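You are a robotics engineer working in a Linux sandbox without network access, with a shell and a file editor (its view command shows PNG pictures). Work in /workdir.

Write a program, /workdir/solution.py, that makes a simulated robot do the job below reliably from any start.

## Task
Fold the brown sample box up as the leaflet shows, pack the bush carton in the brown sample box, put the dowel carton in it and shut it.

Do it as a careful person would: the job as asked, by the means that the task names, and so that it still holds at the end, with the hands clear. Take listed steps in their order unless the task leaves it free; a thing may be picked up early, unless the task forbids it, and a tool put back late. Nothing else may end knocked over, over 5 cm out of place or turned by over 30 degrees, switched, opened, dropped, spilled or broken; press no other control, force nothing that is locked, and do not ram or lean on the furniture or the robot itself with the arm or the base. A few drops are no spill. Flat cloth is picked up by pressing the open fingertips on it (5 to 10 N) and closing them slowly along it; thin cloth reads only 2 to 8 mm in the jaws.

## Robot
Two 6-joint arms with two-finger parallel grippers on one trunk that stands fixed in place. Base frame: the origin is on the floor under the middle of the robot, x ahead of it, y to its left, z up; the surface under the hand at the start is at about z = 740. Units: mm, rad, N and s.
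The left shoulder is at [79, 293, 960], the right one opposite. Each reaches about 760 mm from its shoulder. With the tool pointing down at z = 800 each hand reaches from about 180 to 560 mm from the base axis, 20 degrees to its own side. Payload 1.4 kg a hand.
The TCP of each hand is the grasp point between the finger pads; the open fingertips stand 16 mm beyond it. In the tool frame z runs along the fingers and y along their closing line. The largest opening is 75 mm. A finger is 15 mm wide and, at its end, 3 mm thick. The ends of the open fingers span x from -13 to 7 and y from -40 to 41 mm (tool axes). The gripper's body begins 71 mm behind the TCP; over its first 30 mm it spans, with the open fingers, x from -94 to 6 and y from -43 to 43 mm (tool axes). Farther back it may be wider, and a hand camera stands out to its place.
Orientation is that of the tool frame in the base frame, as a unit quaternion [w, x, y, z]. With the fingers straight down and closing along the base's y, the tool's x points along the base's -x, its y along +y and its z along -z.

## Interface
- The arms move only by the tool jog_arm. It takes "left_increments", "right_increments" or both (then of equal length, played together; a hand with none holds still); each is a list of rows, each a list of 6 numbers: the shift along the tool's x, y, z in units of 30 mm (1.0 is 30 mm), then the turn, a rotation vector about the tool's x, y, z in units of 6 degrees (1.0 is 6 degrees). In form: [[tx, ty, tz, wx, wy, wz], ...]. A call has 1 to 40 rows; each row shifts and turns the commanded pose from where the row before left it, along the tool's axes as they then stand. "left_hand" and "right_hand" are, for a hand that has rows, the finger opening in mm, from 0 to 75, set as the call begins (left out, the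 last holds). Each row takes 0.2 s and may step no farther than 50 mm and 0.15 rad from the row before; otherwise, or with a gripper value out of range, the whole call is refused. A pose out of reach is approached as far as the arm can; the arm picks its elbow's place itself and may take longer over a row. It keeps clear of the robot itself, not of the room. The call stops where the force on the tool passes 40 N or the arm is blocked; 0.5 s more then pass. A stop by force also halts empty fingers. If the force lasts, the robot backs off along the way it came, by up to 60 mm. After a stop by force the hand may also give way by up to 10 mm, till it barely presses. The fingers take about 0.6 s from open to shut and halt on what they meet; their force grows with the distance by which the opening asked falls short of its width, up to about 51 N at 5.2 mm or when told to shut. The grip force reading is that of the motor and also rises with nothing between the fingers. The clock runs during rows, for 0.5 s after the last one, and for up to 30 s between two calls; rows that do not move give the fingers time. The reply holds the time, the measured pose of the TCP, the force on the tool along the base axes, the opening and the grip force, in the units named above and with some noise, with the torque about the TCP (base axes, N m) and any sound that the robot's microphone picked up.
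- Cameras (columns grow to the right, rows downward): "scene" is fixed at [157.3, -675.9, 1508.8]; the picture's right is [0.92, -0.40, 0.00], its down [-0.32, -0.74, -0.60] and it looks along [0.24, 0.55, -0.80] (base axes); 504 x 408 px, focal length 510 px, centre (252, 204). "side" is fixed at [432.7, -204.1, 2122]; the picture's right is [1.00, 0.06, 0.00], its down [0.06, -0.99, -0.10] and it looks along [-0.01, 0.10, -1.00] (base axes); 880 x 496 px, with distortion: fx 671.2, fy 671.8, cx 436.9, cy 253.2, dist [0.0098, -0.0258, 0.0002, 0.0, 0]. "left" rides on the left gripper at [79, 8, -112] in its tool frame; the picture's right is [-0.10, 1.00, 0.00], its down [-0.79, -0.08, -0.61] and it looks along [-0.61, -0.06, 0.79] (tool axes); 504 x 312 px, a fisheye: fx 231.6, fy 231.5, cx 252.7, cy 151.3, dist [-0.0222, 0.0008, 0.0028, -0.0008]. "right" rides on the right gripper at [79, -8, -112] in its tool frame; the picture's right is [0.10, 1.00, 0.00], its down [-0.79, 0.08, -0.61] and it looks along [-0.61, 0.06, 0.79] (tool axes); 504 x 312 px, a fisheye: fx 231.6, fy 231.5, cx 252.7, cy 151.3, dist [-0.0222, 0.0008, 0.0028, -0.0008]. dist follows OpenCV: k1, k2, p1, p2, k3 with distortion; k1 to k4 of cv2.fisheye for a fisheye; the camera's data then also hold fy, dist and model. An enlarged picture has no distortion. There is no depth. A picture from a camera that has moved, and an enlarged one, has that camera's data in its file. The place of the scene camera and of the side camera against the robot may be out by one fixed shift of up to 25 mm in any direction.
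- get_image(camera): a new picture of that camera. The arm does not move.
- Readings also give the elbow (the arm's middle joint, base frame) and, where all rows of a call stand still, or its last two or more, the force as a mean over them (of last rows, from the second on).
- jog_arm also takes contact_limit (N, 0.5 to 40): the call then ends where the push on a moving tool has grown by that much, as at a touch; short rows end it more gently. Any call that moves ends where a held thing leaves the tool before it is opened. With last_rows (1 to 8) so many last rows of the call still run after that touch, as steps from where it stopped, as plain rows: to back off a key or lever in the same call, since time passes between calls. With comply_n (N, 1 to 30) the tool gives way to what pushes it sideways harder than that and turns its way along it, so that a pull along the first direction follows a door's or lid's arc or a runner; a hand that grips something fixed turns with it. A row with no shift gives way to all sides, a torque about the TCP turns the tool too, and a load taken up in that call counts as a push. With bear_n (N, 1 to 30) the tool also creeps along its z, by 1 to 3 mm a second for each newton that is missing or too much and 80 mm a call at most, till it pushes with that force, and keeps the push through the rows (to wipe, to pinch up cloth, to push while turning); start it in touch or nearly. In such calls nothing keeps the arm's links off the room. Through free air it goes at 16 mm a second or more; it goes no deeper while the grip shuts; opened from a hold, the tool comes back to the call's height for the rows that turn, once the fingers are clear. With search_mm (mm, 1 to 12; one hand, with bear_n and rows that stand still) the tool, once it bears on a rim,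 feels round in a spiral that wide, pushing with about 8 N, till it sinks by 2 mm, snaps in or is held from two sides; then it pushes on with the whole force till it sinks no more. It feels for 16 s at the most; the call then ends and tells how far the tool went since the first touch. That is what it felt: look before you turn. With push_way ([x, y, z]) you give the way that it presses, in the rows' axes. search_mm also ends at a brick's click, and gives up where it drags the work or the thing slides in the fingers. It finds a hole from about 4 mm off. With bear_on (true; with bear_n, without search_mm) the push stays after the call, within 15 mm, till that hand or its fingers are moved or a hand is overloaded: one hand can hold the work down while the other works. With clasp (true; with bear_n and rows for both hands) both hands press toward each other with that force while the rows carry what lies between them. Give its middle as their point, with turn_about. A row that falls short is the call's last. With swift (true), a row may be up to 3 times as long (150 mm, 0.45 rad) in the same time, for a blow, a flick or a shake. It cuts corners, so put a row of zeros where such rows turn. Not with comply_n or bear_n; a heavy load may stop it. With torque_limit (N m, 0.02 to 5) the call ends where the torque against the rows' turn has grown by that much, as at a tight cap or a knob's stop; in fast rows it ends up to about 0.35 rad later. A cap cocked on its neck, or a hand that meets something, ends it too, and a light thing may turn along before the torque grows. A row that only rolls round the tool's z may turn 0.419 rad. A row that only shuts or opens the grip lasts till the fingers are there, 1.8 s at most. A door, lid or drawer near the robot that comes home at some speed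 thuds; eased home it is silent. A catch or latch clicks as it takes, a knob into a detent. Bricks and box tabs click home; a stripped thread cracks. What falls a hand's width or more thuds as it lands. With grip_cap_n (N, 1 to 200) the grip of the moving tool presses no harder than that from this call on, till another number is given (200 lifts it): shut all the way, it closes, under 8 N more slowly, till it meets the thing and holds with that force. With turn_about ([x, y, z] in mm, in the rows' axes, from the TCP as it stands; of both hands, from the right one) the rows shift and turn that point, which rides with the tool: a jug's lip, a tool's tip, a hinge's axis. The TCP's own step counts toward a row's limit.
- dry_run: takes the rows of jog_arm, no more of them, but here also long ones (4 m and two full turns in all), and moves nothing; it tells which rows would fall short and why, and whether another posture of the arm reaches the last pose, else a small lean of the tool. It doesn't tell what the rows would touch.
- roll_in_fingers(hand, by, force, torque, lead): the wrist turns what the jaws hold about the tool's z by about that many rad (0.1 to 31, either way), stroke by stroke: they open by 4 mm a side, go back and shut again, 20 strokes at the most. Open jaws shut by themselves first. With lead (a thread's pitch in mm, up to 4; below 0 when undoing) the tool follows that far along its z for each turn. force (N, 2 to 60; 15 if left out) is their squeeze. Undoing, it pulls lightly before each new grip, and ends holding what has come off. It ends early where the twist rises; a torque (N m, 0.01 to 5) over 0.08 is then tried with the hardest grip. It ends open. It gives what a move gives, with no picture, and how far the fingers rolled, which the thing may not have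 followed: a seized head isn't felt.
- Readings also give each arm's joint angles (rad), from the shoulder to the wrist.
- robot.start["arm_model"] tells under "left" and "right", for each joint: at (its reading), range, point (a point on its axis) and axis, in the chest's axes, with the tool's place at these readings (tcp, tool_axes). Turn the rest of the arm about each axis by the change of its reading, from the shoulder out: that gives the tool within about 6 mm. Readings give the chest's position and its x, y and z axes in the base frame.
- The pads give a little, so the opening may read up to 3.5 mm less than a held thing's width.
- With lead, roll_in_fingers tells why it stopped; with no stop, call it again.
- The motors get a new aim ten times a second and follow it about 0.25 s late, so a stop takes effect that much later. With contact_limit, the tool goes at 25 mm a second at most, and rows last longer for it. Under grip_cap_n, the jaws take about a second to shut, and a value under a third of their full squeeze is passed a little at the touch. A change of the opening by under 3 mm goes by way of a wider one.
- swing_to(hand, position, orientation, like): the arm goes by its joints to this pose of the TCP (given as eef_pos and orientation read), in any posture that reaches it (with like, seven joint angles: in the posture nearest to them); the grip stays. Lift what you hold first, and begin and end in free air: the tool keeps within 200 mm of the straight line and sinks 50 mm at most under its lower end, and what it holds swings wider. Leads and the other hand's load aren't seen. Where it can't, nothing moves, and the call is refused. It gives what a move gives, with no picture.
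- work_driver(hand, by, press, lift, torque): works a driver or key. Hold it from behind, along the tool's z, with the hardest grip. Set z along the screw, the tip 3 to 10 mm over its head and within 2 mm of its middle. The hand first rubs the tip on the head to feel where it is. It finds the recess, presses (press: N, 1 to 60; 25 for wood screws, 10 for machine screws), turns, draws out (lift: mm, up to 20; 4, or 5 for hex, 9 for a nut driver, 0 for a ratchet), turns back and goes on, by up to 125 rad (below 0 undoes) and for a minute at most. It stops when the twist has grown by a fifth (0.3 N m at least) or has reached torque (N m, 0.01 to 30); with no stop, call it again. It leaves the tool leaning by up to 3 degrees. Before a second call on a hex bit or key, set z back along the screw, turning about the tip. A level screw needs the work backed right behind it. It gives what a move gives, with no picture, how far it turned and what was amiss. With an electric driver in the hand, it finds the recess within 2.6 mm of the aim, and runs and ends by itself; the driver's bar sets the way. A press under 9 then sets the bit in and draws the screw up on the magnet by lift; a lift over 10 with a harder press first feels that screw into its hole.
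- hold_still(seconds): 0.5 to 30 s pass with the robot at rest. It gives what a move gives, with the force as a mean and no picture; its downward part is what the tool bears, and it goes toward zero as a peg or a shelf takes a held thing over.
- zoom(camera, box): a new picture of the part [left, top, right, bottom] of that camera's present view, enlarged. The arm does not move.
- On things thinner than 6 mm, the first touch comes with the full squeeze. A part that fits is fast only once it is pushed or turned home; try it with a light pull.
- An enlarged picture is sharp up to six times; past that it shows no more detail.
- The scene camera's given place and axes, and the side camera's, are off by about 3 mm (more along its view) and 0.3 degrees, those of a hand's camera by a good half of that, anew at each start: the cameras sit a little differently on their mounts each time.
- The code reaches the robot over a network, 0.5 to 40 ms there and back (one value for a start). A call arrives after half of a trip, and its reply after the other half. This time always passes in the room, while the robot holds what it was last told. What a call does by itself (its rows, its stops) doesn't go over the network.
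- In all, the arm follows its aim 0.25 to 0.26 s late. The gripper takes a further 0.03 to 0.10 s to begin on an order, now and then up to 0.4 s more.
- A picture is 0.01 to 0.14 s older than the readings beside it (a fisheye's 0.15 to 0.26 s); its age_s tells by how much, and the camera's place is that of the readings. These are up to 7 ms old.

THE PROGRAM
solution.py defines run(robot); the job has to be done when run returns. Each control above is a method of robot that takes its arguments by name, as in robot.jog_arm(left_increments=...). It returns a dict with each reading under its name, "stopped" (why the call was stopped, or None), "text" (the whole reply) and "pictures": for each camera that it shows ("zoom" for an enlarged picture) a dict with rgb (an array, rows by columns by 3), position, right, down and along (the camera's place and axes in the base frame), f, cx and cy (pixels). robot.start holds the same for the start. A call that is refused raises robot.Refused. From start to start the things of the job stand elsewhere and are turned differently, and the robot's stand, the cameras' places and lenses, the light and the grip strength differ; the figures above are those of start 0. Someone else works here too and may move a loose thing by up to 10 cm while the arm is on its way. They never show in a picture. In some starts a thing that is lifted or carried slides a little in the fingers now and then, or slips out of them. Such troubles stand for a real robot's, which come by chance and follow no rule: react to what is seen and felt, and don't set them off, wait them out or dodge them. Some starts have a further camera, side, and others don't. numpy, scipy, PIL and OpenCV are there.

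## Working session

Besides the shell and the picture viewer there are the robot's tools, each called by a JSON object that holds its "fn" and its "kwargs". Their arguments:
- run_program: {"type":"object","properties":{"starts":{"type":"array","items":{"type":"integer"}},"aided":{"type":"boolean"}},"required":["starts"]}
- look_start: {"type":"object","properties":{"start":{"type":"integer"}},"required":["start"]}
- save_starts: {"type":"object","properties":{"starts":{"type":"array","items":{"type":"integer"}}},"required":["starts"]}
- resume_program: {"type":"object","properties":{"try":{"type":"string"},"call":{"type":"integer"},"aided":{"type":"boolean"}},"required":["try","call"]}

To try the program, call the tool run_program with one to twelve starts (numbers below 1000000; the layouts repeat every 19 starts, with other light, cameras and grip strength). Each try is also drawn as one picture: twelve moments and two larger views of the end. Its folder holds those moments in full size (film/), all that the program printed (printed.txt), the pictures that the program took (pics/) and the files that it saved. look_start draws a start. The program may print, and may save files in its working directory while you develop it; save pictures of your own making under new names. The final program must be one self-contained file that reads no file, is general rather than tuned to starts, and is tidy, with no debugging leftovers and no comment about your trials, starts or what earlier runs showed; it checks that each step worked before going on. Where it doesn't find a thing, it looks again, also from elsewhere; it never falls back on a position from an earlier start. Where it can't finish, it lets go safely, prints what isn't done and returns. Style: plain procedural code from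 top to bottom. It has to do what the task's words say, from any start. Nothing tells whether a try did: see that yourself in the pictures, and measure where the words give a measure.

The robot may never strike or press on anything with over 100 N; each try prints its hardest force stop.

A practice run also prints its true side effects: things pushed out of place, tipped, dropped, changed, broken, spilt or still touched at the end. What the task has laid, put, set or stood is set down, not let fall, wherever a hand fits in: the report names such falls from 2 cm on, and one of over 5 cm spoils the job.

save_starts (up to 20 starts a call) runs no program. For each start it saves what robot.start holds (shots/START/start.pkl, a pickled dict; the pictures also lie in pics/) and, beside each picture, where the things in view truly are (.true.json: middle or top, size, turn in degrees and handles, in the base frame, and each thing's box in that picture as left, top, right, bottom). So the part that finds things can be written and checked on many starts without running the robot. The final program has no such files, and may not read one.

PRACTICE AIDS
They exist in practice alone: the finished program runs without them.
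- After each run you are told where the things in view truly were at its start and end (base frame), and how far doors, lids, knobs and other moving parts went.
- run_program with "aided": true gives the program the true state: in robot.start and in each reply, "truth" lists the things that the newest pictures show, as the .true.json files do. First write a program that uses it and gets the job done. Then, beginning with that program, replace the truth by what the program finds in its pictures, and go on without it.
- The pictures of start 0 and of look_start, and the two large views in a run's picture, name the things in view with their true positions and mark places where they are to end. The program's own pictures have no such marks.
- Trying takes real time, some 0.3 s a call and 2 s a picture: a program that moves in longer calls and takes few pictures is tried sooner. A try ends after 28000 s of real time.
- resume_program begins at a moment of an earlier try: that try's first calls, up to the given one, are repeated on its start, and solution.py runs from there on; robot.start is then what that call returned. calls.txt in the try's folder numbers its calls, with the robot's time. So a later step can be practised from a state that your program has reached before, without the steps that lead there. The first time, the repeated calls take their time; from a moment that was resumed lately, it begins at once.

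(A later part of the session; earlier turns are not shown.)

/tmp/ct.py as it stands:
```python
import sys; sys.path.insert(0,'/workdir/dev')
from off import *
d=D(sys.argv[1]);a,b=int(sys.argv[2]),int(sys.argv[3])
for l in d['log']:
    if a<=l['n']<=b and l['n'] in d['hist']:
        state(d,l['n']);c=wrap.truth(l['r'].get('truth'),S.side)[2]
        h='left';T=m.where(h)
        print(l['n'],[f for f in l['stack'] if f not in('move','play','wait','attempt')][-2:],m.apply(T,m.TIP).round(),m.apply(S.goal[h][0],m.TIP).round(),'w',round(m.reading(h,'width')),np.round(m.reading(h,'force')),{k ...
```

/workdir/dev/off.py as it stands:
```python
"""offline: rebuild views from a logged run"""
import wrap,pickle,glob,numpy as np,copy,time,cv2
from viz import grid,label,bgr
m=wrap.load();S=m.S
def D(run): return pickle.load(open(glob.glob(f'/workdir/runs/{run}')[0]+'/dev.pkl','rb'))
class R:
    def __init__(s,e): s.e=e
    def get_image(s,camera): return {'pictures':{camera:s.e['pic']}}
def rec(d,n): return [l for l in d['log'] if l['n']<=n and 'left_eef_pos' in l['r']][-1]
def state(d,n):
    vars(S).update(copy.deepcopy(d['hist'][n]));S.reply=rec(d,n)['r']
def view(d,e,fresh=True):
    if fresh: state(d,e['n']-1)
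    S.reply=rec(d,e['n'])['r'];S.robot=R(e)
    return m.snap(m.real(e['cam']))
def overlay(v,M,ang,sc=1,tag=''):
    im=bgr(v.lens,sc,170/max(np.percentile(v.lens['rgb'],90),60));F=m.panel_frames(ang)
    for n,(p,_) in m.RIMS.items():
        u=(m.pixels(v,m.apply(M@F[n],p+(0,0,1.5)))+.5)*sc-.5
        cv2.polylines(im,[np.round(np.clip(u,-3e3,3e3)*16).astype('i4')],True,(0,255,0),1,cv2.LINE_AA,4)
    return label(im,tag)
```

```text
truly, at the end (base frame, mm): brown sample box middle [376.0, -22.0, 741.0], turned 177.0 degrees; bush carton middle [410.0, -21.0, 751.0], turned -93.0 degrees; brown sample box inside top [376.0, -24.0, 743.0], turned 177.0 degrees; dowel carton middle [340.0, -17.0, 751.0], turned -93.0 degrees; brown sample box wall top middle [380.0, 52.0, 797.0], turned to 80.9 degrees (shut 90.0, open 0.0); brown sample box front wall middle [380.0, 55.0, 769.0], turned to 89.6 degrees (shut 90.0, open 0.0); brown sample box inner wall middle [379.0, 48.0, 770.0], turned to 98.3 degrees (shut 90.0, open 0.0); brown sample box lid flap middle [379.0, 44.0, 767.0], turned to 86.2 degrees (shut 90.0, open 0.0); brown sample box right front ear middle [317.0, 54.0, 769.0], turned to 89.6 degrees (shut 90.0, open 0.0); brown sample box left front ear middle [442.0, 48.0, 769.0], turned to 89.6 degrees (shut 90.0, open 0.0); brown sample box lid middle [376.0, -28.0, 793.0], turned to 93.7 degrees (shut 90.0, open 0.0); brown sample box right lid wing middle [289.0, -22.0, 772.0], turned to 88.9 degrees (shut 90.0, open 0.0); brown sample box right side middle [285.0, -18.0, 769.0], turned to 89.6 degrees (shut 90.0, open 0.0); brown sample box left lid wing middle [464.0, -30.0, 772.0], turned to 88.1 degrees (shut 90.0, open 0.0); brown sample box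 left side middle [468.0, -26.0, 769.0], turned to 89.6 degrees (shut 90.0, open 0.0); brown sample box back wall middle [372.0, -99.0, 769.0], turned to 88.7 degrees (shut 90.0, open 0.0)
truly, parts that move: brown sample box right lid wing turns from 90 (shut) to 0 (open) degrees: 0 at the start, 0 to 149.6 on the way, 88.9 at the end; brown sample box right back ear turns from 90 (shut) to 0 (open) degrees: 0 at the start, -8.4 to 150.8 on the way, 89.5 at the end; brown sample box lid flap turns from 90 (shut) to 0 (open) degrees: 0 at the start, 0 to 113.8 on the way, 86.2 at the end; brown sample box lid turns from 90 (shut) to 0 (open) degrees: 0 at the start, -0.4 to 93.7 on the way, 93.7 at the end; brown sample box back wall turns from 90 (shut) to 0 (open) degrees: -0 at the start, -0.4 to 90.4 on the way, 88.7 at the end; brown sample box right side turns from 90 (shut) to 0 (open) degrees: -0 at the start, -0 to 140.2 on the way, 89.6 at the end; brown sample box left lid wing turns from 90 (shut) to 0 (open) degrees: 0 at the start, 0 to 151.1 on the way, 88.1 at the end; brown sample box inner wall turns from 90 (shut) to 0 (open) degrees: -0 at the start, -0.1 to 123.9 on the way, 98.3 at the end
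== find_blank True call 12 t9 [411 -92 198]
== park_cartons True call 31 t40 [411 -92 198]
== lay_out_blank True call 61 t80 [348 -47 184]
== fold_sides True call 216 t342 [427 -30 173]
== fold_ears True call 344 t586 [370 -30 177]
  [373] ['roll_front', 'lock_front'] heard: click, click
== fold_front True call 380 t675 [370 -30 176]
  [433] ['attempt', 'lift'] stopped in row 4 (right hand): the arm was blocked (hand on something outside); the commanded pose is now the measured one
lift: stopped in row 4 (right hand): the arm was blocked (hand on something outside); the commanded pose is now the measured one
== crease_lid True call 641 t1092 [375 -16 178]
== raise_back True call 669 t1156 [375 -16 177]
== pack_bush True call 684 t1176 [375 -16 177]
== pack_dowel True call 712 t1216 [375 -16 177]
== shut_box True call 744 t1277 [376 -22 177]
wall 822 near side:90 far side:90 near front ear:90 far front ear:90 front:90 top:81 inner:98 back:89 lid:94 near wing:89 far wing:88 flap:86

start 34: the program ran to its end; ended at 1202 s after 694 calls; force stops 0; side effects: none; picture: runs/080_start34/film.png
truly, at the start (base frame, mm): brown sample box middle [425.0, -182.0, 741.0], turned -12.0 degrees; bush carton middle [401.0, 164.0, 748.0], turned 53.0 degrees; brown sample box inside top [425.0, -181.0, 743.0], turned -12.0 degrees; dowel carton middle [608.0, 138.0, 748.0], turned -26.0 degrees; brown sample box front wall middle [403.0, -284.0, 741.0], turned to -0.0 degrees (shut 90.0, open 0.0); brown sample box wall top middle [397.0, -314.0, 741.0], turned to -0.0 degrees (shut 90.0, open 0.0); brown sample box left lid wing middle [362.0, 42.0, 741.0], turned to 0.0 degrees (shut 90.0, open 0.0); brown sample box left front ear middle [287.0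, -258.0, 741.0], turned to -0.0 degrees (shut 90.0, open 0.0); brown sample box left side middle [308.0, -158.0, 741.0], turned to -0.0 degrees (shut 90.0, open 0.0); brown sample box inner wall middle [391.0, -344.0, 741.0], turned to -0.0 degrees (shut 90.0, open 0.0); brown sample box right front ear middle [520.0, -307.0, 741.0], turned to -0.0 degrees (shut 90.0, open 0.0); brown sample box back wall middle [446.0, -80.0, 741.0], turned to -0.0 degrees (shut 90.0, open 0.0); brown sample box right side middle [541.0, -207.0, 741.0], turned to -0.0 degrees (shut 90.0, open 0.0); brown sample box left back ear middle [330.0, -57.0, 741.0], turned to 0.0 degrees (shut 90.0, open 0.0); brown sample box lid flap middle [486.0, 109.0, 741.0], turned to 0.0 degrees (shut 90.0, open 0.0); brown sample box lid middle [467.0, 17.0, 741.0], turned to 0.0 degrees (shut 90.0, open 0.0)
truly, at the end (base frame, mm): brown sample box middle [382.0, 7.0, 741.0], turned 2.0 degrees; bush carton middle [417.0, 1.0, 751.0], turned 92.0 degrees; brown sample box inside top [382.0, 8.0, 743.0], turned 2.0 degrees; brown sample box wall top middle [385.0, -67.0, 797.0], turned to 77.1 degrees (shut 90.0, open 0.0); brown sample box front wall middle [385.0, -70.0, 769.0], turned to 89.6 degrees (shut 90.0, open 0.0); brown sample box inner wall middle [385.0, -63.0, 771.0], turned to 102.0 degrees (shut 90.0, open 0.0); brown sample box lid flap middle [385.0, -59.0, 767.0], turned to 86.1 degrees (shut 90.0, open 0.0); brown sample box left front ear middle [323.0, -69.0, 769.0], turned to 89.6 degrees (shut 90.0, open 0.0); brown sample box right front ear middle [448.0, -64.0, 769.0], turned to 89.6 degrees (shut 90.0, open 0.0); brown sample box lid middle [382.0, 13.0, 793.0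], turned to 93.9 degrees (shut 90.0, open 0.0); brown sample box left lid wing middle [296.0, 7.0, 772.0], turned to 92.9 degrees (shut 90.0, open 0.0); brown sample box left side middle [291.0, 3.0, 769.0], turned to 89.6 degrees (shut 90.0, open 0.0); brown sample box right lid wing middle [470.0, 14.0, 772.0], turned to 88.1 degrees (shut 90.0, open 0.0); brown sample box right side middle [474.0, 10.0, 769.0], turned to 89.6 degrees (shut 90.0, open 0.0); brown sample box back wall middle [379.0, 84.0, 769.0], turned to 88.6 degrees (shut 90.0, open 0.0); brown sample box left back ear middle [317.0, 78.0, 769.0], turned to 89.5 degrees (shut 90.0, open 0.0)
truly, parts that move: brown sample box front wall turns from 90 (shut) to 0 (open) degrees: -0 at the start, -0.7 to 90.6 on the way, 89.6 at the end; brown sample box wall top turns from 90 (shut) to 0 (open) degrees: -0 at the start, -0.6 to 79 on the way, 77.1 at the end; brown sample box left lid wing turns from 90 (shut) to 0 (open) degrees: 0 at the start, 0 to 157.4 on the way, 92.9 at the end; brown sample box left front ear turns from 90 (shut) to 0 (open) degrees: -0 at the start, -11.7 to 137.2 on the way, 89.6 at the end; brown sample box left side turns from 90 (shut) to 0 (open) degrees: -0 at the start, -0 to 141.8 on the way, 89.6 at the end; brown sample box inner wall turns from 90 (shut) to 0 (open) degrees: -0 at the start, -0.1 to 124.2 on the way, 102 at the end; brown sample box right front ear turns from 90 (shut) to 0 (open) degrees: -0 at the start, -14.4 to 137.4 on the way, 89.6 at the end; brown sample box back wall turns from 90 (shut) to 0 (open) degrees: -0 at the start, -0.3 to 90.5 on the way, 88.6 at the end
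== find_blank True call 12 t8 [425 182 192]
== park_cartons True call 61 t92 [425 181 192]
== lay_out_blank True call 91 t134 [347 -27 179]
== fold_sides True call 227 t350 [390 -25 175]
== fold_ears True call 334 t566 [372 -26 176]
  [364] ['roll_front', 'lock_front'] heard: click, click
== fold_front True call 370 t657 [371 -24 178]
== crease_lid True call 604 t1033 [382  -3 178]
== raise_back True call 632 t1097 [382  -4 178]
== pack_bush True call 647 t1118 [382  -3 178]
== pack_dowel True call 662 t1141 [382  -3 178]
== shut_box True call 694 t1202 [382  -7 178]
wall 768 far side:90 near side:90 far front ear:90 near front ear:90 front:90 top:77 inner:102 back:89 lid:94 far wing:88 near wing:93 flap:86

start 29: the program ran to its end; ended at 1220 s after 711 calls; force stops 0; side effects: none; picture: runs/080_start29/film.png
truly, at the start (base frame, mm): brown sample box middle [472.0, -41.0, 741.0], turned -177.0 degrees; bush carton middle [472.0, 280.0, 748.0], turned -159.0 degrees; brown sample box inside top [472.0, -42.0, 743.0], turned -177.0 degrees; dowel carton middle [574.0, 402.0, 748.0], turned -167.0 degrees; brown sample box lid flap middle [487.0, -338.0, 741.0], turned to 0.0 degrees (shut 90.0, open 0.0); brown sample box right lid wing middle [374.0, -252.0, 741.0], turned to 0.0 degrees (shut 90.0, open 0.0); brown sample box lid middle [482.0, -244.0, 741.0], turned to 0.0 degrees (shut 90.0, open 0.0); brown sample box right back ear middle [358.0, -149.0, 741.0], turned to 0.0 degrees (shut 90.0, open 0.0); brown sample box left lid wing middle [590.0, -242.0, 741.0], turned to 0.0 degrees (shut 90.0, open 0.0); brown sample box back wall middle [477.0, -145.0, 741.0], turned to -0.0 degrees (shut 90.0, open 0.0); brown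 sample box left back ear middle [596.0, -137.0, 741.0], turned to 0.0 degrees (shut 90.0, open 0.0)
truly, at the end (base frame, mm): brown sample box middle [378.0, -14.0, 741.0], turned 177.0 degrees; bush carton middle [409.0, -16.0, 751.0], turned 87.0 degrees; brown sample box inside top [378.0, -15.0, 743.0], turned 177.0 degrees; dowel carton middle [345.0, -9.0, 751.0], turned 87.0 degrees; brown sample box wall top middle [382.0, 60.0, 797.0], turned to 77.6 degrees (shut 90.0, open 0.0); brown sample box front wall middle [382.0, 63.0, 769.0], turned to 89.6 degrees (shut 90.0, open 0.0); brown sample box inner wall middle [382.0, 56.0, 771.0], turned to 101.5 degrees (shut 90.0, open 0.0); brown sample box lid flap middle [382.0, 52.0, 767.0], turned to 86.6 degrees (shut 90.0, open 0.0); brown sample box right front ear middle [320.0, 63.0, 769.0], turned to 89.6 degrees (shut 90.0, open 0.0); brown sample box left front ear middle [444.0, 57.0, 769.0], turned to 89.6 degrees (shut 90.0, open 0.0); brown sample box lid middle [378.0, -19.0, 793.0], turned to 93.5 degrees (shut 90.0, open 0.0); brown sample box right lid wing middle [291.0, -13.0, 772.0], turned to 88.1 degrees (shut 90.0, open 0.0); brown sample box right side middle [287.0, -9.0, 769.0], turned to 89.6 degrees (shut 90.0, open 0.0); brown sample box left lid wing middle [466.0, -22.0, 772.0], turned to 88.1 degrees (shut 90.0, open 0.0); brown sample box left side middle [470.0, -18.0, 769.0], turned to 89.6 degrees (shut 90.0, open 0.0); brown sample box back wall middle [374.0, -91.0, 769.0], turned to 89.1 degrees (shut 90.0, open 0.0)
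truly, parts that move: brown sample box lid flap turns from 90 (shut) to 0 (open) degrees: 0 at the start, 0 to 115 on the way, 86.6 at the end; brown sample box right lid wing turns from 90 (shut) to 0 (open) degrees: 0 at the start, 0 to 148.3 on the way, 88.1 at the end; brown sample box lid turns from 90 (shut) to 0 (open) degrees: 0 at the start, -1.3 to 93.5 on the way, 93.5 at the end; brown sample box right back ear turns from 90 (shut) to 0 (open) degrees: 0 at the start, -4.5 to 151.2 on the way, 89.6 at the end; brown sample box left lid wing turns from 90 (shut) to 0 (open) degrees: 0 at the start, 0 to 147.1 on the way, 88.1 at the end; brown sample box back wall turns from 90 (shut) to 0 (open) degrees: -0 at the start, -0.7 to 90.5 on the way, 89.1 at the end; brown sample box left back ear turns from 90 (shut) to 0 (open) degrees: 0 at the start, -13.1 to 154.1 on the way, 89.6 at the end; brown sample box right front ear turns from 90 (shut) to 0 (open) degrees: -0 at the start, -4.4 to 137.4 on the way, 89.6 at the end
== find_blank True call 12 t9 [472 -41 183]
== park_cartons True call 24 t27 [472 -41 183]
== lay_out_blank True call 54 t70 [352 -42 180]
== fold_sides True call 204 t303 [410 -26 175]
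== fold_ears True call 324 t538 [369 -27 175]
  [354] ['roll_front', 'lock_front'] heard: click, click
== fold_front True call 361 t629 [367 -26 177]
== crease_lid True call 621 t1054 [377  -6 177]
== raise_back True call 649 t1118 [377  -7 177]
== pack_bush True call 664 t1138 [377  -7 177]
== pack_dowel True call 679 t1159 [377  -7 177]
== shut_box True call 711 t1220 [378 -14 177]
wall 787 near side:90 far side:90 near front ear:90 far front ear:90 front:90 top:78 inner:102 back:89 lid:94 near wing:88 far wing:88 flap:87

start 30: the program ran to its end; ended at 1201 s after 702 calls; force stops 0; side effects: none; picture: runs/080_start30/film.png
truly, at the start (base frame, mm): brown sample box middle [403.0, -283.0, 741.0], turned -168.0 degrees; bush carton middle [516.0, 273.0, 748.0], turned 172.0 degrees; brown sample box inside top [403.0, -284.0, 743.0], turned -168.0 degrees; dowel carton middle [452.0, 110.0, 748.0], turned 70.0 degrees; brown sample box right front ear middle [266.0, -207.0, 741.0], turned to -0.0 degrees (shut 90.0, open 0.0); brown sample box front wall middle [382.0, -181.0, 741.0], turned to -0.0 degrees (shut 90.0, open 0.0); brown sample box wall top middle [375.0, -150.0, 741.0], turned to -0.0 degrees (shut 90.0, open 0.0); brown sample box right side middle [286.0, -307.0, 741.0], turned to -0.0 degrees (shut 90.0, open 0.0); brown sample box inner wall middle [369.0, -121.0, 741.0], turned to -0.0 degrees (shut 90.0, open 0.0); brown sample box left front ear middle [499.0, -158.0, 741.0], turned to -0.0 degrees (shut 90.0, open 0.0); brown sample box right back ear middle [308.0, -408.0, 741.0], turned to 0.0 degrees (shut 90.0, open 0.0); brown sample box back wall middle [424.0, -385.0, 741.0], turned to -0.0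 degrees (shut 90.0, open 0.0); brown sample box left side middle [520.0, -258.0, 741.0], turned to -0.0 degrees (shut 90.0, open 0.0); brown sample box left back ear middle [541.0, -359.0, 741.0], turned to 0.0 degrees (shut 90.0, open 0.0); brown sample box lid middle [445.0, -482.0, 741.0], turned to 0.0 degrees (shut 90.0, open 0.0); brown sample box right lid wing middle [340.0, -507.0, 741.0], turned to 0.0 degrees (shut 90.0, open 0.0)
truly, at the end (base frame, mm): brown sample box middle [376.0, -15.0, 741.0], turned 177.0 degrees; bush carton middle [412.0, -14.0, 751.0], turned 86.0 degrees; brown sample box inside top [376.0, -17.0, 743.0], turned 177.0 degrees; dowel carton middle [342.0, -8.0, 751.0], turned -94.0 degrees; brown sample box wall top middle [380.0, 58.0, 797.0], turned to 77.7 degrees (shut 90.0, open 0.0); brown sample box front wall middle [380.0, 61.0, 769.0], turned to 89.6 degrees (shut 90.0, open 0.0); brown sample box inner wall middle [380.0, 54.0, 771.0], turned to 101.4 degrees (shut 90.0, open 0.0); brown sample box lid flap middle [380.0, 51.0, 767.0], turned to 86.9 degrees (shut 90.0, open 0.0); brown sample box right front ear middle [318.0, 62.0, 769.0], turned to 89.6 degrees (shut 90.0, open 0.0); brown sample box left front ear middle [443.0, 54.0, 769.0], turned to 89.6 degrees (shut 90.0, open 0.0); brown sample box lid middle [376.0, -21.0, 793.0], turned to 93.2 degrees (shut 90.0, open 0.0); brown sample box right lid wing middle [289.0, -13.0, 772.0], turned to 90.0 degrees (shut 90.0, open 0.0); brown sample box left lid wing middle [463.0, -24.0, 772.0], turned to 88.1 degrees (shut 90.0, open 0.0); brown sample box right side middle [284.0, -10.0, 769.0], turned to 89.6 degrees (shut 90.0, open 0.0); brown sample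 box left side middle [467.0, -21.0, 769.0], turned to 89.6 degrees (shut 90.0, open 0.0); brown sample box back wall middle [371.0, -92.0, 769.0], turned to 89.4 degrees (shut 90.0, open 0.0)
truly, parts that move: brown sample box right front ear turns from 90 (shut) to 0 (open) degrees: -0 at the start, -8.7 to 137.5 on the way, 89.6 at the end; brown sample box front wall turns from 90 (shut) to 0 (open) degrees: -0 at the start, -1.6 to 90.7 on the way, 89.6 at the end; brown sample box wall top turns from 90 (shut) to 0 (open) degrees: -0 at the start, -3.6 to 80.5 on the way, 77.7 at the end; brown sample box right side turns from 90 (shut) to 0 (open) degrees: -0 at the start, -0 to 140.4 on the way, 89.6 at the end; brown sample box inner wall turns from 90 (shut) to 0 (open) degrees: -0 at the start, -0 to 125.1 on the way, 101.4 at the end; brown sample box left front ear turns from 90 (shut) to 0 (open) degrees: -0 at the start, -15.9 to 139.6 on the way, 89.6 at the end; brown sample box right back ear turns from 90 (shut) to 0 (open) degrees: 0 at the start, -8.9 to 152.2 on the way, 89.6 at the end; brown sample box back wall turns from 90 (shut) to 0 (open) degrees: -0 at the start, -0.4 to 90.4 on the way, 89.4 at the end
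== find_blank True call 12 t8 [ 403 -283  192]
== park_cartons True call 32 t40 [ 403 -283  192]
== lay_out_blank True call 71 t102 [338 -40 180]
== fold_sides True call 226 t348 [392 -19 174]
== fold_ears True call 366 t606 [372 -27 175]
  [395] ['roll_front', 'lock_front'] heard: click, click
== fold_front True call 402 t697 [372 -27 175]
== crease_lid True call 612 t1034 [376 -10 177]
== raise_back True call 640 t1099 [376 -10 177]
== pack_bush True call 655 t1118 [376 -10 177]
== pack_dowel True call 670 t1140 [376 -10 177]
== shut_box True call 702 t1201 [376 -15 177]
wall 771 near side:90 far side:90 near front ear:90 far front ear:90 front:90 top:78 inner:101 back:89 lid:93 near wing:90 far wing:88 flap:87

start 31: the program ran to its end; ended at 1225 s after 717 calls; force stops 1, the hardest at 40 N; side effects: none; picture: runs/080_start31/film.png
truly, at the start (base frame, mm): brown sample box middle [443.0, -142.0, 741.0], turned -163.0 degrees; bush carton middle [572.0, 167.0, 748.0], turned 171.0 degrees; brown sample box inside top [444.0, -144.0, 743.0], turned -163.0 degrees; dowel carton middle [322.0, 197.0, 748.0], turned -34.0 degrees; brown sample box right lid wing middle [400.0, -371.0, 741.0], turned to 0.0 degrees (shut 90.0, open 0.0); brown sample box right back ear middle [359.0, -275.0, 741.0], turned to 0.0 degrees (shut 90.0, open 0.0); brown sample box inner wall middle [395.0, 16.0, 741.0], turned to -0.0 degrees (shut 90.0, open 0.0); brown sample box wall top middle [404.0, -13.0, 741.0], turned to -0.0 degrees (shut 90.0, open 0.0); brown sample box front wall middle [413.0, -42.0, 741.0], turned to -0.0 degrees (shut 90.0, open 0.0); brown sample box right front ear middle [300.0, -79.0, 741.0], turned to -0.0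 degrees (shut 90.0, open 0.0); brown sample box lid middle [503.0, -336.0, 741.0], turned to 0.0 degrees (shut 90.0, open 0.0); brown sample box lid flap middle [530.0, -427.0, 741.0], turned to 0.0 degrees (shut 90.0, open 0.0); brown sample box right side middle [329.0, -177.0, 741.0], turned to -0.0 degrees (shut 90.0, open 0.0); brown sample box back wall middle [474.0, -242.0, 741.0], turned to -0.0 degrees (shut 90.0, open 0.0); brown sample box left front ear middle [527.0, -9.0, 741.0], turned to -0.0 degrees (shut 90.0, open 0.0); brown sample box left lid wing middle [607.0, -308.0, 741.0], turned to 0.0 degrees (shut 90.0, open 0.0)
truly, at the end (base frame, mm): brown sample box middle [376.0, -18.0, 741.0], turned 177.0 degrees; bush carton middle [409.0, -18.0, 751.0], turned 87.0 degrees; brown sample box inside top [376.0, -19.0, 743.0], turned 177.0 degrees; dowel carton middle [340.0, -10.0, 751.0], turned -94.0 degrees; brown sample box wall top middle [381.0, 56.0, 797.0], turned to 77.5 degrees (shut 90.0, open 0.0); brown sample box front wall middle [381.0, 59.0, 769.0], turned to 89.6 degrees (shut 90.0, open 0.0); brown sample box inner wall middle [380.0, 52.0, 771.0], turned to 101.6 degrees (shut 90.0, open 0.0); brown sample box lid flap middle [380.0, 47.0, 767.0], turned to 85.6 degrees (shut 90.0, open 0.0); brown sample box right front ear middle [318.0, 59.0, 769.0], turned to 89.6 degrees (shut 90.0, open 0.0); brown sample box left front ear middle [443.0, 52.0, 769.0], turned to 89.6 degrees (shut 90.0, open 0.0); brown sample box lid middle [376.0, -24.0, 793.0], turned to 94.3 degrees (shut 90.0, open 0.0); brown sample box right lid wing middle [289.0, -17.0, 772.0], turned to 90.3 degrees (shut 90.0, open 0.0); brown sample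 box right side middle [285.0, -13.0, 769.0], turned to 89.6 degrees (shut 90.0, open 0.0); brown sample box left lid wing middle [464.0, -27.0, 772.0], turned to 88.1 degrees (shut 90.0, open 0.0); brown sample box left side middle [468.0, -23.0, 769.0], turned to 89.6 degrees (shut 90.0, open 0.0); brown sample box back wall middle [372.0, -95.0, 769.0], turned to 88.2 degrees (shut 90.0, open 0.0)
truly, parts that move: brown sample box right lid wing turns from 90 (shut) to 0 (open) degrees: 0 at the start, 0 to 152.1 on the way, 90.3 at the end; brown sample box right back ear turns from 90 (shut) to 0 (open) degrees: 0 at the start, -6.5 to 149.9 on the way, 89.8 at the end; brown sample box inner wall turns from 90 (shut) to 0 (open) degrees: -0 at the start, -0 to 122.7 on the way, 101.6 at the end; brown sample box wall top turns from 90 (shut) to 0 (open) degrees: -0 at the start, -0.9 to 79.9 on the way, 77.5 at the end; brown sample box front wall turns from 90 (shut) to 0 (open) degrees: -0 at the start, -0.5 to 93.1 on the way, 89.6 at the end; brown sample box right front ear turns from 90 (shut) to 0 (open) degrees: -0 at the start, -6.3 to 136.4 on the way, 89.6 at the end; brown sample box lid turns from 90 (shut) to 0 (open) degrees: 0 at the start, -0.3 to 94.3 on the way, 94.3 at the end; brown sample box lid flap turns from 90 (shut) to 0 (open) degrees: 0 at the start, 0 to 111.2 on the way, 85.6 at the end
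== find_blank True call 12 t8 [ 443 -142  197]
== park_cartons True call 32 t38 [ 443 -142  197]
== lay_out_blank True call 62 t79 [344 -53 182]
  [76] ['attempt', 'lift'] stopped in row 3 (right hand): the force on the tool passed its limit at 40 N (the readings are from after the stop); the commanded pose is now the measured one
lift: stopped in row 3 (right hand): the force on the tool passed its limit at 40 N (the readings are from after the stop); the commanded pose is now the measured one
== fold_sides True call 241 t375 [409 -25 174]
== fold_ears True call 346 t584 [371 -28 177]
  [378] ['roll_front', 'lock_front'] heard: click, click
== fold_front True call 385 t677 [371 -28 177]
  [413] ['attempt', 'lift'] stopped in row 3 (right hand): the arm was blocked (hand on something outside); the commanded pose is now the measured one
lift: stopped in row 3 (right hand): the arm was blocked (hand on something outside); the commanded pose is now the measured one
== crease_lid True call 627 t1061 [376 -12 177]
== raise_back True call 655 t1124 [376 -12 177]
== pack_bush True call 670 t1143 [376 -12 177]
== pack_dowel True call 685 t1164 [376 -12 177]
== shut_box True call 717 t1225 [376 -18 177]
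wall 782 near side:90 far side:90 near front ear:90 far front ear:90 front:90 top:78 inner:102 back:88 lid:94 near wing:90 far wing:88 flap:86

start 32: the program ran to its end; ended at 1192 s after 705 calls; force stops 5, the hardest at 40 N; side effects: none; picture: runs/080_start32/film.png
truly, at the start (base frame, mm): brown sample box middle [360.0, -174.0, 741.0], turned 163.0 degrees; bush carton middle [451.0, 91.0, 748.0], turned 111.0 degrees; brown sample box inside top [360.0, -176.0, 743.0], turned 163.0 degrees; dowel carton middle [587.0, 146.0, 748.0], turned -130.0 degrees; brown sample box back wall middle [330.0, -274.0, 741.0], turned to -0.0 degrees (shut 90.0, open 0.0); brown sample box right side middle [247.0, -139.0, 741.0], turned to -0.0 degrees (shut 90.0, open 0.0); brown sample box front wall middle [391.0, -75.0, 741.0], turned to -0.0 degrees (shut 90.0, open 0.0); brown sample box left side middle [474.0, -209.0, 741.0], turned to -0.0 degrees (shut 90.0, open 0.0); brown sample box wall top middle [400.0, -45.0, 741.0], turned to -0.0 degrees (shut 90.0, open 0.0); brown sample box right back ear middle [216.0, -237.0, 741.0], turned to 0.0 degrees (shut 90.0, open 0.0); brown sample box right front ear middle [277.0, -41.0, 741.0], turned to -0.0 degrees (shut 90.0, open 0.0); brown sample box left back ear middle [444.0, -307.0, 741.0], turned to 0.0 degrees (shut 90.0, open 0.0); brown sample box left front ear middle [504.0, -111.0, 741.0], turned to -0.0 degrees (shut 90.0, open 0.0); brown sample box inner wall middle [409.0, -16.0, 741.0], turned to -0.0 degrees (shut 90.0, open 0.0); brown sample box lid middle [300.0, -368.0, 741.0], turned to -0.0 degrees (shut 90.0, open 0.0); brown sample box right lid wing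 middle [196.0, -340.0, 741.0], turned to 0.0 degrees (shut 90.0, open 0.0)
truly, at the end (base frame, mm): brown sample box middle [377.0, -10.0, 741.0], turned 177.0 degrees; bush carton middle [411.0, -8.0, 751.0], turned 86.0 degrees; brown sample box inside top [377.0, -12.0, 743.0], turned 177.0 degrees; dowel carton middle [340.0, -6.0, 751.0], turned 86.0 degrees; brown sample box wall top middle [382.0, 64.0, 797.0], turned to 80.6 degrees (shut 90.0, open 0.0); brown sample box front wall middle [382.0, 67.0, 769.0], turned to 89.6 degrees (shut 90.0, open 0.0); brown sample box inner wall middle [381.0, 60.0, 771.0], turned to 98.6 degrees (shut 90.0, open 0.0); brown sample box lid flap middle [381.0, 56.0, 767.0], turned to 87.2 degrees (shut 90.0, open 0.0); brown sample box right front ear middle [319.0, 67.0, 769.0], turned to 89.6 degrees (shut 90.0, open 0.0); brown sample box left front ear middle [444.0, 60.0, 769.0], turned to 89.6 degrees (shut 90.0, open 0.0); brown sample box lid middle [377.0, -15.0, 793.0], turned to 92.9 degrees (shut 90.0, open 0.0); brown sample box right lid wing middle [290.0, -8.0, 772.0], turned to 90.7 degrees (shut 90.0, open 0.0); brown sample box right side middle [286.0, -4.0, 769.0], turned to 89.6 degrees (shut 90.0, open 0.0); brown sample box left lid wing middle [464.0, -18.0, 772.0], turned to 89.2 degrees (shut 90.0, open 0.0); brown sample box left side middle [469.0, -15.0, 769.0], turned to 89.6 degrees (shut 90.0, open 0.0); brown sample box back wall middle [373.0, -86.0, 769.0], turned to 89.7 degrees (shut 90.0, open 0.0)
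truly, parts that move: brown sample box back wall turns from 90 (shut) to 0 (open) degrees: -0 at the start, -1.4 to 90.4 on the way, 89.7 at the end; brown sample box right side turns from 90 (shut) to 0 (open) degrees: -0 at the start, -0 to 140.3 on the way, 89.6 at the end; brown sample box front wall turns from 90 (shut) to 0 (open) degrees: -0 at the start, -1.3 to 90.9 on the way, 89.6 at the end; brown sample box left side turns from 90 (shut) to 0 (open) degrees: -0 at the start, -0 to 138.4 on the way, 89.6 at the end; brown sample box wall top turns from 90 (shut) to 0 (open) degrees: -0 at the start, -0.9 to 81.4 on the way, 80.6 at the end; brown sample box right back ear turns from 90 (shut) to 0 (open) degrees: 0 at the start, -8.6 to 151.1 on the way, 89.6 at the end; brown sample box right front ear turns from 90 (shut) to 0 (open) degrees: -0 at the start, -8.4 to 136.1 on the way, 89.6 at the end; brown sample box left back ear turns from 90 (shut) to 0 (open) degrees: 0 at the start, -7.7 to 152 on the way, 89.6 at the end
l 12 t8 [ 360 -174  163]
== park_cartons True call 41 t50 [ 360 -174  163]
== lay_out_blank True call 71 t96 [345 -28 182]
  [122] ['attempt', 'lift'] stopped in row 2 (right hand): the force on the tool passed its limit at 40 N (the readings are from after the stop); the commanded pose is now the measured one
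lift: stopped in row 2 (right hand): the force on the tool passed its limit at 40 N (the readings are from after the stop); the commanded pose is now the measured one
== fold_sides True call 210 t313 [394 -17 175]
== fold_ears True call 332 t545 [369 -27 177]
  [364] ['roll_front', 'lock_front'] heard: click, click
== fold_front True call 371 t638 [370 -26 177]
  [455] ['attempt', 'lift'] stopped in row 2 (right hand): the force on the tool passed its limit at 40 N (the readings are from after the stop); the commanded pose is now the measured one
lift: stopped in row 2 (right hand): the force on the tool passed its limit at 40 N (the readings are from after the stop); the commanded pose is now the measured one
  [465] ['raise_panel', 'attempt'] stopped in row 1 (right hand): the force on the tool passed its limit at 40 N (the readings are from after the stop); the commanded pose is now the measured one
lift: stopped in row 1 (right hand): the force on the tool passed its limit at 40 N (the readings are from after the stop); the commanded pose is now the measured one
  [475] ['raise_panel', 'attempt'] stopped in row 1 (right hand): the force on the tool passed its limit at 40 N (the readings are from after the stop); the commanded pose is now the measured one
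lift: stopped in row 1 (right hand): the force on the tool passed its limit at 40 N (the readings are from after the stop); the commanded pose is now the measured one
  [487] ['raise_panel', 'attempt'] stopped in row 1 (right hand): the force on the tool passed its limit at 40 N (the readings are from after the stop); the commanded pose is now the measured one
lift: stopped in row 1 (right hand): the force on the tool passed its limit at 40 N (the readings are from after the stop); the commanded pose is now the measured one
== crease_lid True call 615 t1027 [376  -5 177]
== raise_back True call 643 t1090 [377  -6 177]
== pack_bush True call 658 t1110 [377  -6 177]
== pack_dowel True call 673 t1131 [377  -6 177]
== shut_box True call 705 t1192 [377 -10 177]
wall 754 near side:90 far side:90 near front ear:90 far front ear:90 front:90 top:81 inner:99 back:90 lid:93 near wing:91 far wing:89 flap:87
```

```bash
cd /workdir/dev; cp -r parts keep/parts_080; grep carton ../runs/080_start28/notes.txt; grep choose ../runs/080_start28/notes.txt | head -5; python3 /tmp/ct.py 080_start28 13 30 | cut -c1-165; echo; python3 /tmp/ct.py 080_start28 627 645 | cut -c1-165; echo;  grep carton ../runs/080_start33/notes.txt | tail -5
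```

```text
15 t14 carton bush l True [436 228 -28] [0.8 3.1 0.8]
25 t28 carton dowel l False [585 310  81] [-1.9  3.8 -0.1]
35 t40 carton dowel l True [588 308  81] [1.  2.4 0.1]
614 t1055 carton bush l True [310 252   1] [-1.   3.2  0.5]
626 t1072 carton bush l True [410  -7 267] [-0.7 -0.5  0.2]
629 t1081 carton dowel l True [492 308  82] [-0.3  4.2  1.1]
642 t1107 carton dowel l True [489 310  81] [-0.5  3.7  0.3]
654 t1127 carton dowel l True [338  -2 267] [-1.6 -2.4 -0.4]
  choose carry l ('far side', (-30, 25, -1)) -5
  choose way_across r (-15, -220, -1) 3
13 ['rest', 'travel'] [348. 165. 885.] [349. 164. 886.] w 75 [-1.  0. -1.] {'bush': [435, 225, -29, 748], 'dowel': [587, 306, -99, 748]}
14 ['see_carton', 'travel'] [435. 229. 816.] [438. 229. 815.] w 75 [-2. -0.  0.] {'bush': [435, 225, -29, 748], 'dowel': [587, 306, -99, 748]}
15 ['see_carton', 'snap'] [435. 229. 816.] [438. 229. 815.] w 75 [-2. -0.  0.] {'bush': [435, 225, -29, 748], 'dowel': [587, 306, -99, 748]}
16 ['move_carton', 'pick'] [437. 229. 740.] [436. 228. 742.] w 75 [-0. -1.  2.] {'bush': [435, 225, -29, 748], 'dowel': [587, 306, -99, 748]}
17 ['move_carton', 'pick'] [436. 229. 740.] [436. 228. 743.] w 48 [ 1. -1.  1.] {'bush': [436, 227, -28, 749], 'dowel': [587, 306, -99, 748]}
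18 ['move_carton', 'pick'] [432. 229. 763.] [436. 228. 770.] w 48 [ 3. -1. -3.] {'bush': [432, 227, -28, 771], 'dowel': [587, 306, -99, 748]}
19 ['move_carton', 'travel'] [311. 251. 783.] [310. 250. 785.] w 48 [ 2. -0. -2.] {'bush': [310, 248, 0, 791], 'dowel': [587, 306, -99, 748]}
20 ['move_carton', 'set_down'] [311. 251. 743.] [310. 250. 744.] w 48 [-4. -0.  2.] {'bush': [311, 249, 0, 751], 'dowel': [587, 306, -99, 748]}
21 ['move_carton', 'set_down'] [309. 251. 743.] [310. 250. 745.] w 62 [-2.  1.  1.] {'bush': [311, 249, 0, 748], 'dowel': [587, 306, -99, 748]}
22 ['move_carton', 'set_down'] [308. 252. 827.] [310. 250. 829.] w 62 [-1.  0. -1.] {'bush': [311, 249, 0, 748], 'dowel': [587, 306, -99, 748]}
23 ['rest', 'travel'] [308. 252. 827.] [310. 250. 829.] w 62 [ 1. -0. -1.] {'bush': [311, 249, 0, 748], 'dowel': [587, 306, -99, 748]}
24 ['see_carton', 'travel'] [583. 308. 820.] [581. 306. 815.] w 74 [ 5. -0.  1.] {'bush': [311, 249, 0, 748], 'dowel': [587, 306, -99, 748]}
25 ['see_carton', 'snap'] [583. 308. 820.] [581. 306. 815.] w 74 [ 5. -0.  1.] {'bush': [311, 249, 0, 748], 'dowel': [587, 306, -99, 748]}
26 ['rest', 'travel'] [582. 308. 820.] [581. 306. 815.] w 74 [ 4. -1.  0.] {'bush': [311, 249, 0, 748], 'dowel': [587, 306, -99, 748]}
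27 ['park_cartons', 'retreat'] [582. 308. 819.] [582. 308. 819.] w 74 [ 4. -0.  2.] {'bush': [311, 249, 0, 748], 'dowel': [587, 306, -99, 748]}
28 ['retreat', 'fingers'] [582. 308. 819.] [582. 308. 819.] w 74 [ 4. -0.  1.] {'bush': [311, 249, 0, 748], 'dowel': [587, 306, -99, 748]}
29 ['park_cartons', 'retreat'] [618. 343. 922.] [581. 338. 929.] w 74 [ 3. -0.  0.] {'bush': [311, 249, 0, 748], 'dowel': [587, 306, -99, 748]}
30 ['rest', 'travel'] [619. 344. 923.] [581. 338. 929.] w 74 [ 4.  1. -0.] {'bush': [311, 249, 0, 748], 'dowel': [587, 306, -99, 748]}

627 ['rest', 'travel'] [410.  -4. 828.] [411.  -6. 832.] w 75 [-1.  1.  0.] {'bush': [411, -7, -93, 751], 'dowel': [492, 304, -99, 748]}
628 ['see_carton', 'travel'] [482. 305. 814.] [483. 306. 815.] w 75 [-0. -0.  0.] {'bush': [411, -7, -93, 751], 'dowel': [492, 304, -99, 748]}
629 ['see_carton', 'snap'] [482. 305. 814.] [483. 306. 815.] w 75 [-0. -0.  0.] {'bush': [411, -7, -93, 751], 'dowel': [492, 304, -99, 748]}
630 ['put_in', 'pick'] [490. 307. 740.] [492. 308. 742.] w 75 [-5. -0.  1.] {'bush': [411, -7, -93, 751], 'dowel': [492, 304, -99, 748]}
631 ['put_in', 'pick'] [491. 308. 742.] [492. 308. 743.] w 46 [ 2. -0.  0.] {'bush': [411, -7, -93, 751], 'dowel': [491, 304, -99, 749]}
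632 ['put_in', 'pick'] [489. 308. 763.] [492. 308. 770.] w 46 [-0.  0. -2.] {'bush': [411, -7, -93, 751], 'dowel': [490, 304, -99, 770]}
633 ['pack', 'put_in'] [491. 308. 822.] [492. 308. 824.] w 37 [-1.  0. -1.] {'bush': [411, -7, -93, 751], 'dowel': [489, 306, -99, 748]}
634 ['put_in', 'travel'] [491. 307. 822.] [491. 307. 822.] w 37 [-1. -0. -1.] {'bush': [411, -7, -93, 751], 'dowel': [489, 306, -99, 748]}
635 ['put_in', 'travel'] [344.  39. 837.] [343.  41. 840.] w 37 [ 1. -1.  0.] {'bush': [411, -7, -93, 751], 'dowel': [489, 306, -99, 748]}
636 ['put_in', 'travel'] [341.   0. 822.] [341.  -2. 820.] w 37 [-4.  4.  0.] {'bush': [411, -7, -93, 751], 'dowel': [489, 306, -99, 748]}
637 ['survey', 'travel'] [290. 198. 986.] [290. 200. 984.] w 75 [ 5. -1.  2.] {'bush': [411, -7, -93, 751], 'dowel': [489, 306, -99, 748]}
638 ['survey', 'snap'] [290. 198. 986.] [290. 200. 984.] w 75 [ 5. -1.  2.] {'bush': [411, -7, -93, 751], 'dowel': [489, 306, -99, 748]}
639 ['survey', 'snap'] [290. 198. 986.] [290. 200. 984.] w 75 [ 5. -1.  2.] {'bush': [411, -7, -93, 751], 'dowel': [489, 306, -99, 748]}
640 ['rest', 'travel'] [290. 199. 986.] [290. 200. 984.] w 75 [ 0.  0. -0.] {'bush': [411, -7, -93, 751], 'dowel': [489, 306, -99, 748]}
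641 ['see_carton', 'travel'] [486. 312. 817.] [488. 312. 815.] w 75 [-1. -1.  1.] {'bush': [411, -7, -93, 751], 'dowel': [489, 306, -99, 748]}
642 ['see_carton', 'snap'] [486. 312. 817.] [488. 312. 815.] w 75 [-1. -1.  1.] {'bush': [411, -7, -93, 751], 'dowel': [489, 306, -99, 748]}
643 ['put_in', 'pick'] [485. 312. 739.] [489. 310. 742.] w 75 [-8. -1.  1.] {'bush': [411, -7, -93, 751], 'dowel': [489, 306, -99, 748]}
644 ['put_in', 'pick'] [487. 310. 741.] [489. 310. 742.] w 45 [1. 2. 0.] {'bush': [411, -7, -93, 751], 'dowel': [487, 306, -98, 750]}
645 ['put_in', 'pick'] [484. 311. 763.] [489. 310. 770.] w 45 [ 2.  0. -2.] {'bush': [411, -7, -93, 751], 'dowel': [485, 306, -98, 772]}

672 t1160 carton bush l True [487 315  -7] [0.6 6.4 0.7]
684 t1176 carton bush l True [410 -16 267] [ 0.2 -0.7  0.1]
687 t1180 carton dowel l True [312 252   1] [1.6 5.3 0.5]
700 t1200 carton dowel l True [310 253   2] [ 1.5  4.4 -0.7]
712 t1216 carton dowel l True [337 -11 267] [-1.8  0.9 -1. ]
```

```bash
cd /workdir/dev; python3 tr.py 080_start33 426 434 | cut -c1-130; echo; python3 tr.py 080_start31 406 414 | cut -c1-130; echo; python3 tr.py 080_start32 449 466 | cut -c1-130;  python3 tr.py 080_start32 482 488 | cut -c1-130
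```

```text
426 lift r [-83 221   2][-139  220   -1] w56 G0 F5  [367 -27 176]  
427 lift r [-83 222  -1][-139  221   -4] w56 G0 F17    
428 fingers r [-88 222  -1][-138  221   -4] w49 G3 F16    
429 fingers r [-90 222  -1][-137  221   -4] w47 G10 F15    
430 lift r [-89 222  -2][-136  222   -2] w47 G10 F18 fwing:2   
431 lift r [-86 221  -3][-130  220    0] w44 G12 F19 fwing:8   
432 lift r [-85 221  -4][-128  220    6] w44 G11 F19 fwing:16   
433 lift r [-101  216    7][-139  216   26] w42 G0 F3 fwing:7   stopped in row 4 (right hand): the arm was blocked (hand on 
434 retreat l [ 117 -340  174][ 123 -414  174] w74 G0 F1    

406 lift r [-83 222   0][-138  222   -3] w55 G0 F17  [365 -26 175]  
407 fingers r [-87 222  -1][-137  221   -3] w50 G4 F16    
408 fingers r [-90 221  -1][-136  221   -3] w46 G6 F16    
409 lift r [-89 222  -2][-136  222   -2] w46 G5 F19 fwing:3   
410 lift r [-85 220  -3][-129  219    1] w44 G15 F20 fwing:8   
411 lift r [-82 220  -3][-124  220    6] w44 G15 F19 fwing:16 [362 -27 175]  
412 lift r [-94 217   6][-131  217   24] w42 G0 F1 fwing:5 [361 -26 175]  stopped in row 4 (right hand): the held thing left the t
413 lift l [ 108 -312  173][ 114 -386  173] w75 G0 F1 r [-93 216   6][-131  217   24] w42 G0 F2    stopped in row 3 (right hand): 
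414 retreat l [ 111 -342  174][ 118 -416  174] w75 G0 F2    

449 lift r [ 83 219  10][139 219   7] w56 G0 F1  [395 -23 178]  
450 lift r [ 83 219   1][139 219  -2] w56 G0 F5    
451 lift r [ 84 219   1][140 219  -2] w56 G0 F18    
452 fingers r [ 86 219   1][135 219  -2] w49 G6 F17    
453 lift r [ 86 219   1][134 219   0] w49 G5 F20 nwing:14   
454 lift r [ 85 218   0][132 218   5] w47 G12 F25 nwing:21   
455 lift r [ 90 221   4][132 221   8] w42 G0 F1 nwing:15   stopped in row 2 (right hand): the force on the tool passed 
456 retreat l [ 128 -341  175][ 130 -415  175] w75 G0 F2    
457 fingers r [ 82 220   1][141 220   8] w60 G0 F3 nwing:13   
458 retreat r [ 75 249 107][135 249 113] w60 G0 F3    
459 travel r [ 93 219  88][168 219  88] w75 G0 F2    
461 travel r [ 82 215  79][138 215  78] w56 G0 F1    
462 lift r [ 84 216  11][139 216   7] w56 G0 F4    
463 lift r [ 84 215   3][140 215   0] w56 G0 F3    
464 lift r [ 85 215   2][141 216  -1] w56 G0 F17    
465 fingers r [ 86 215   2][138 215   0] w52 G0 F4    stopped in row 1 (right hand): the force on the tool passed 
466 retreat l [ 129 -369  176][ 131 -444  176] w75 G0 F2    
482 travel r [ 81 216  79][137 216  78] w56 G0 F2  [397 -21 178]  
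483 lift r [ 82 214  12][138 215   9] w56 G0 F0    
484 lift r [ 86 217   3][142 217   1] w56 G0 F5    
485 lift r [ 87 218   3][143 218   0] w56 G0 F20    
486 fingers r [ 90 218   3][137 218   0] w48 G0 F19    
487 fingers r [ 90 216   4][135 216   2] w45 G0 F2    stopped in row 1 (right hand): the force on the tool passed 
488 retreat l [ 131 -428  176][ 133 -502  176] w75 G0 F3    
```

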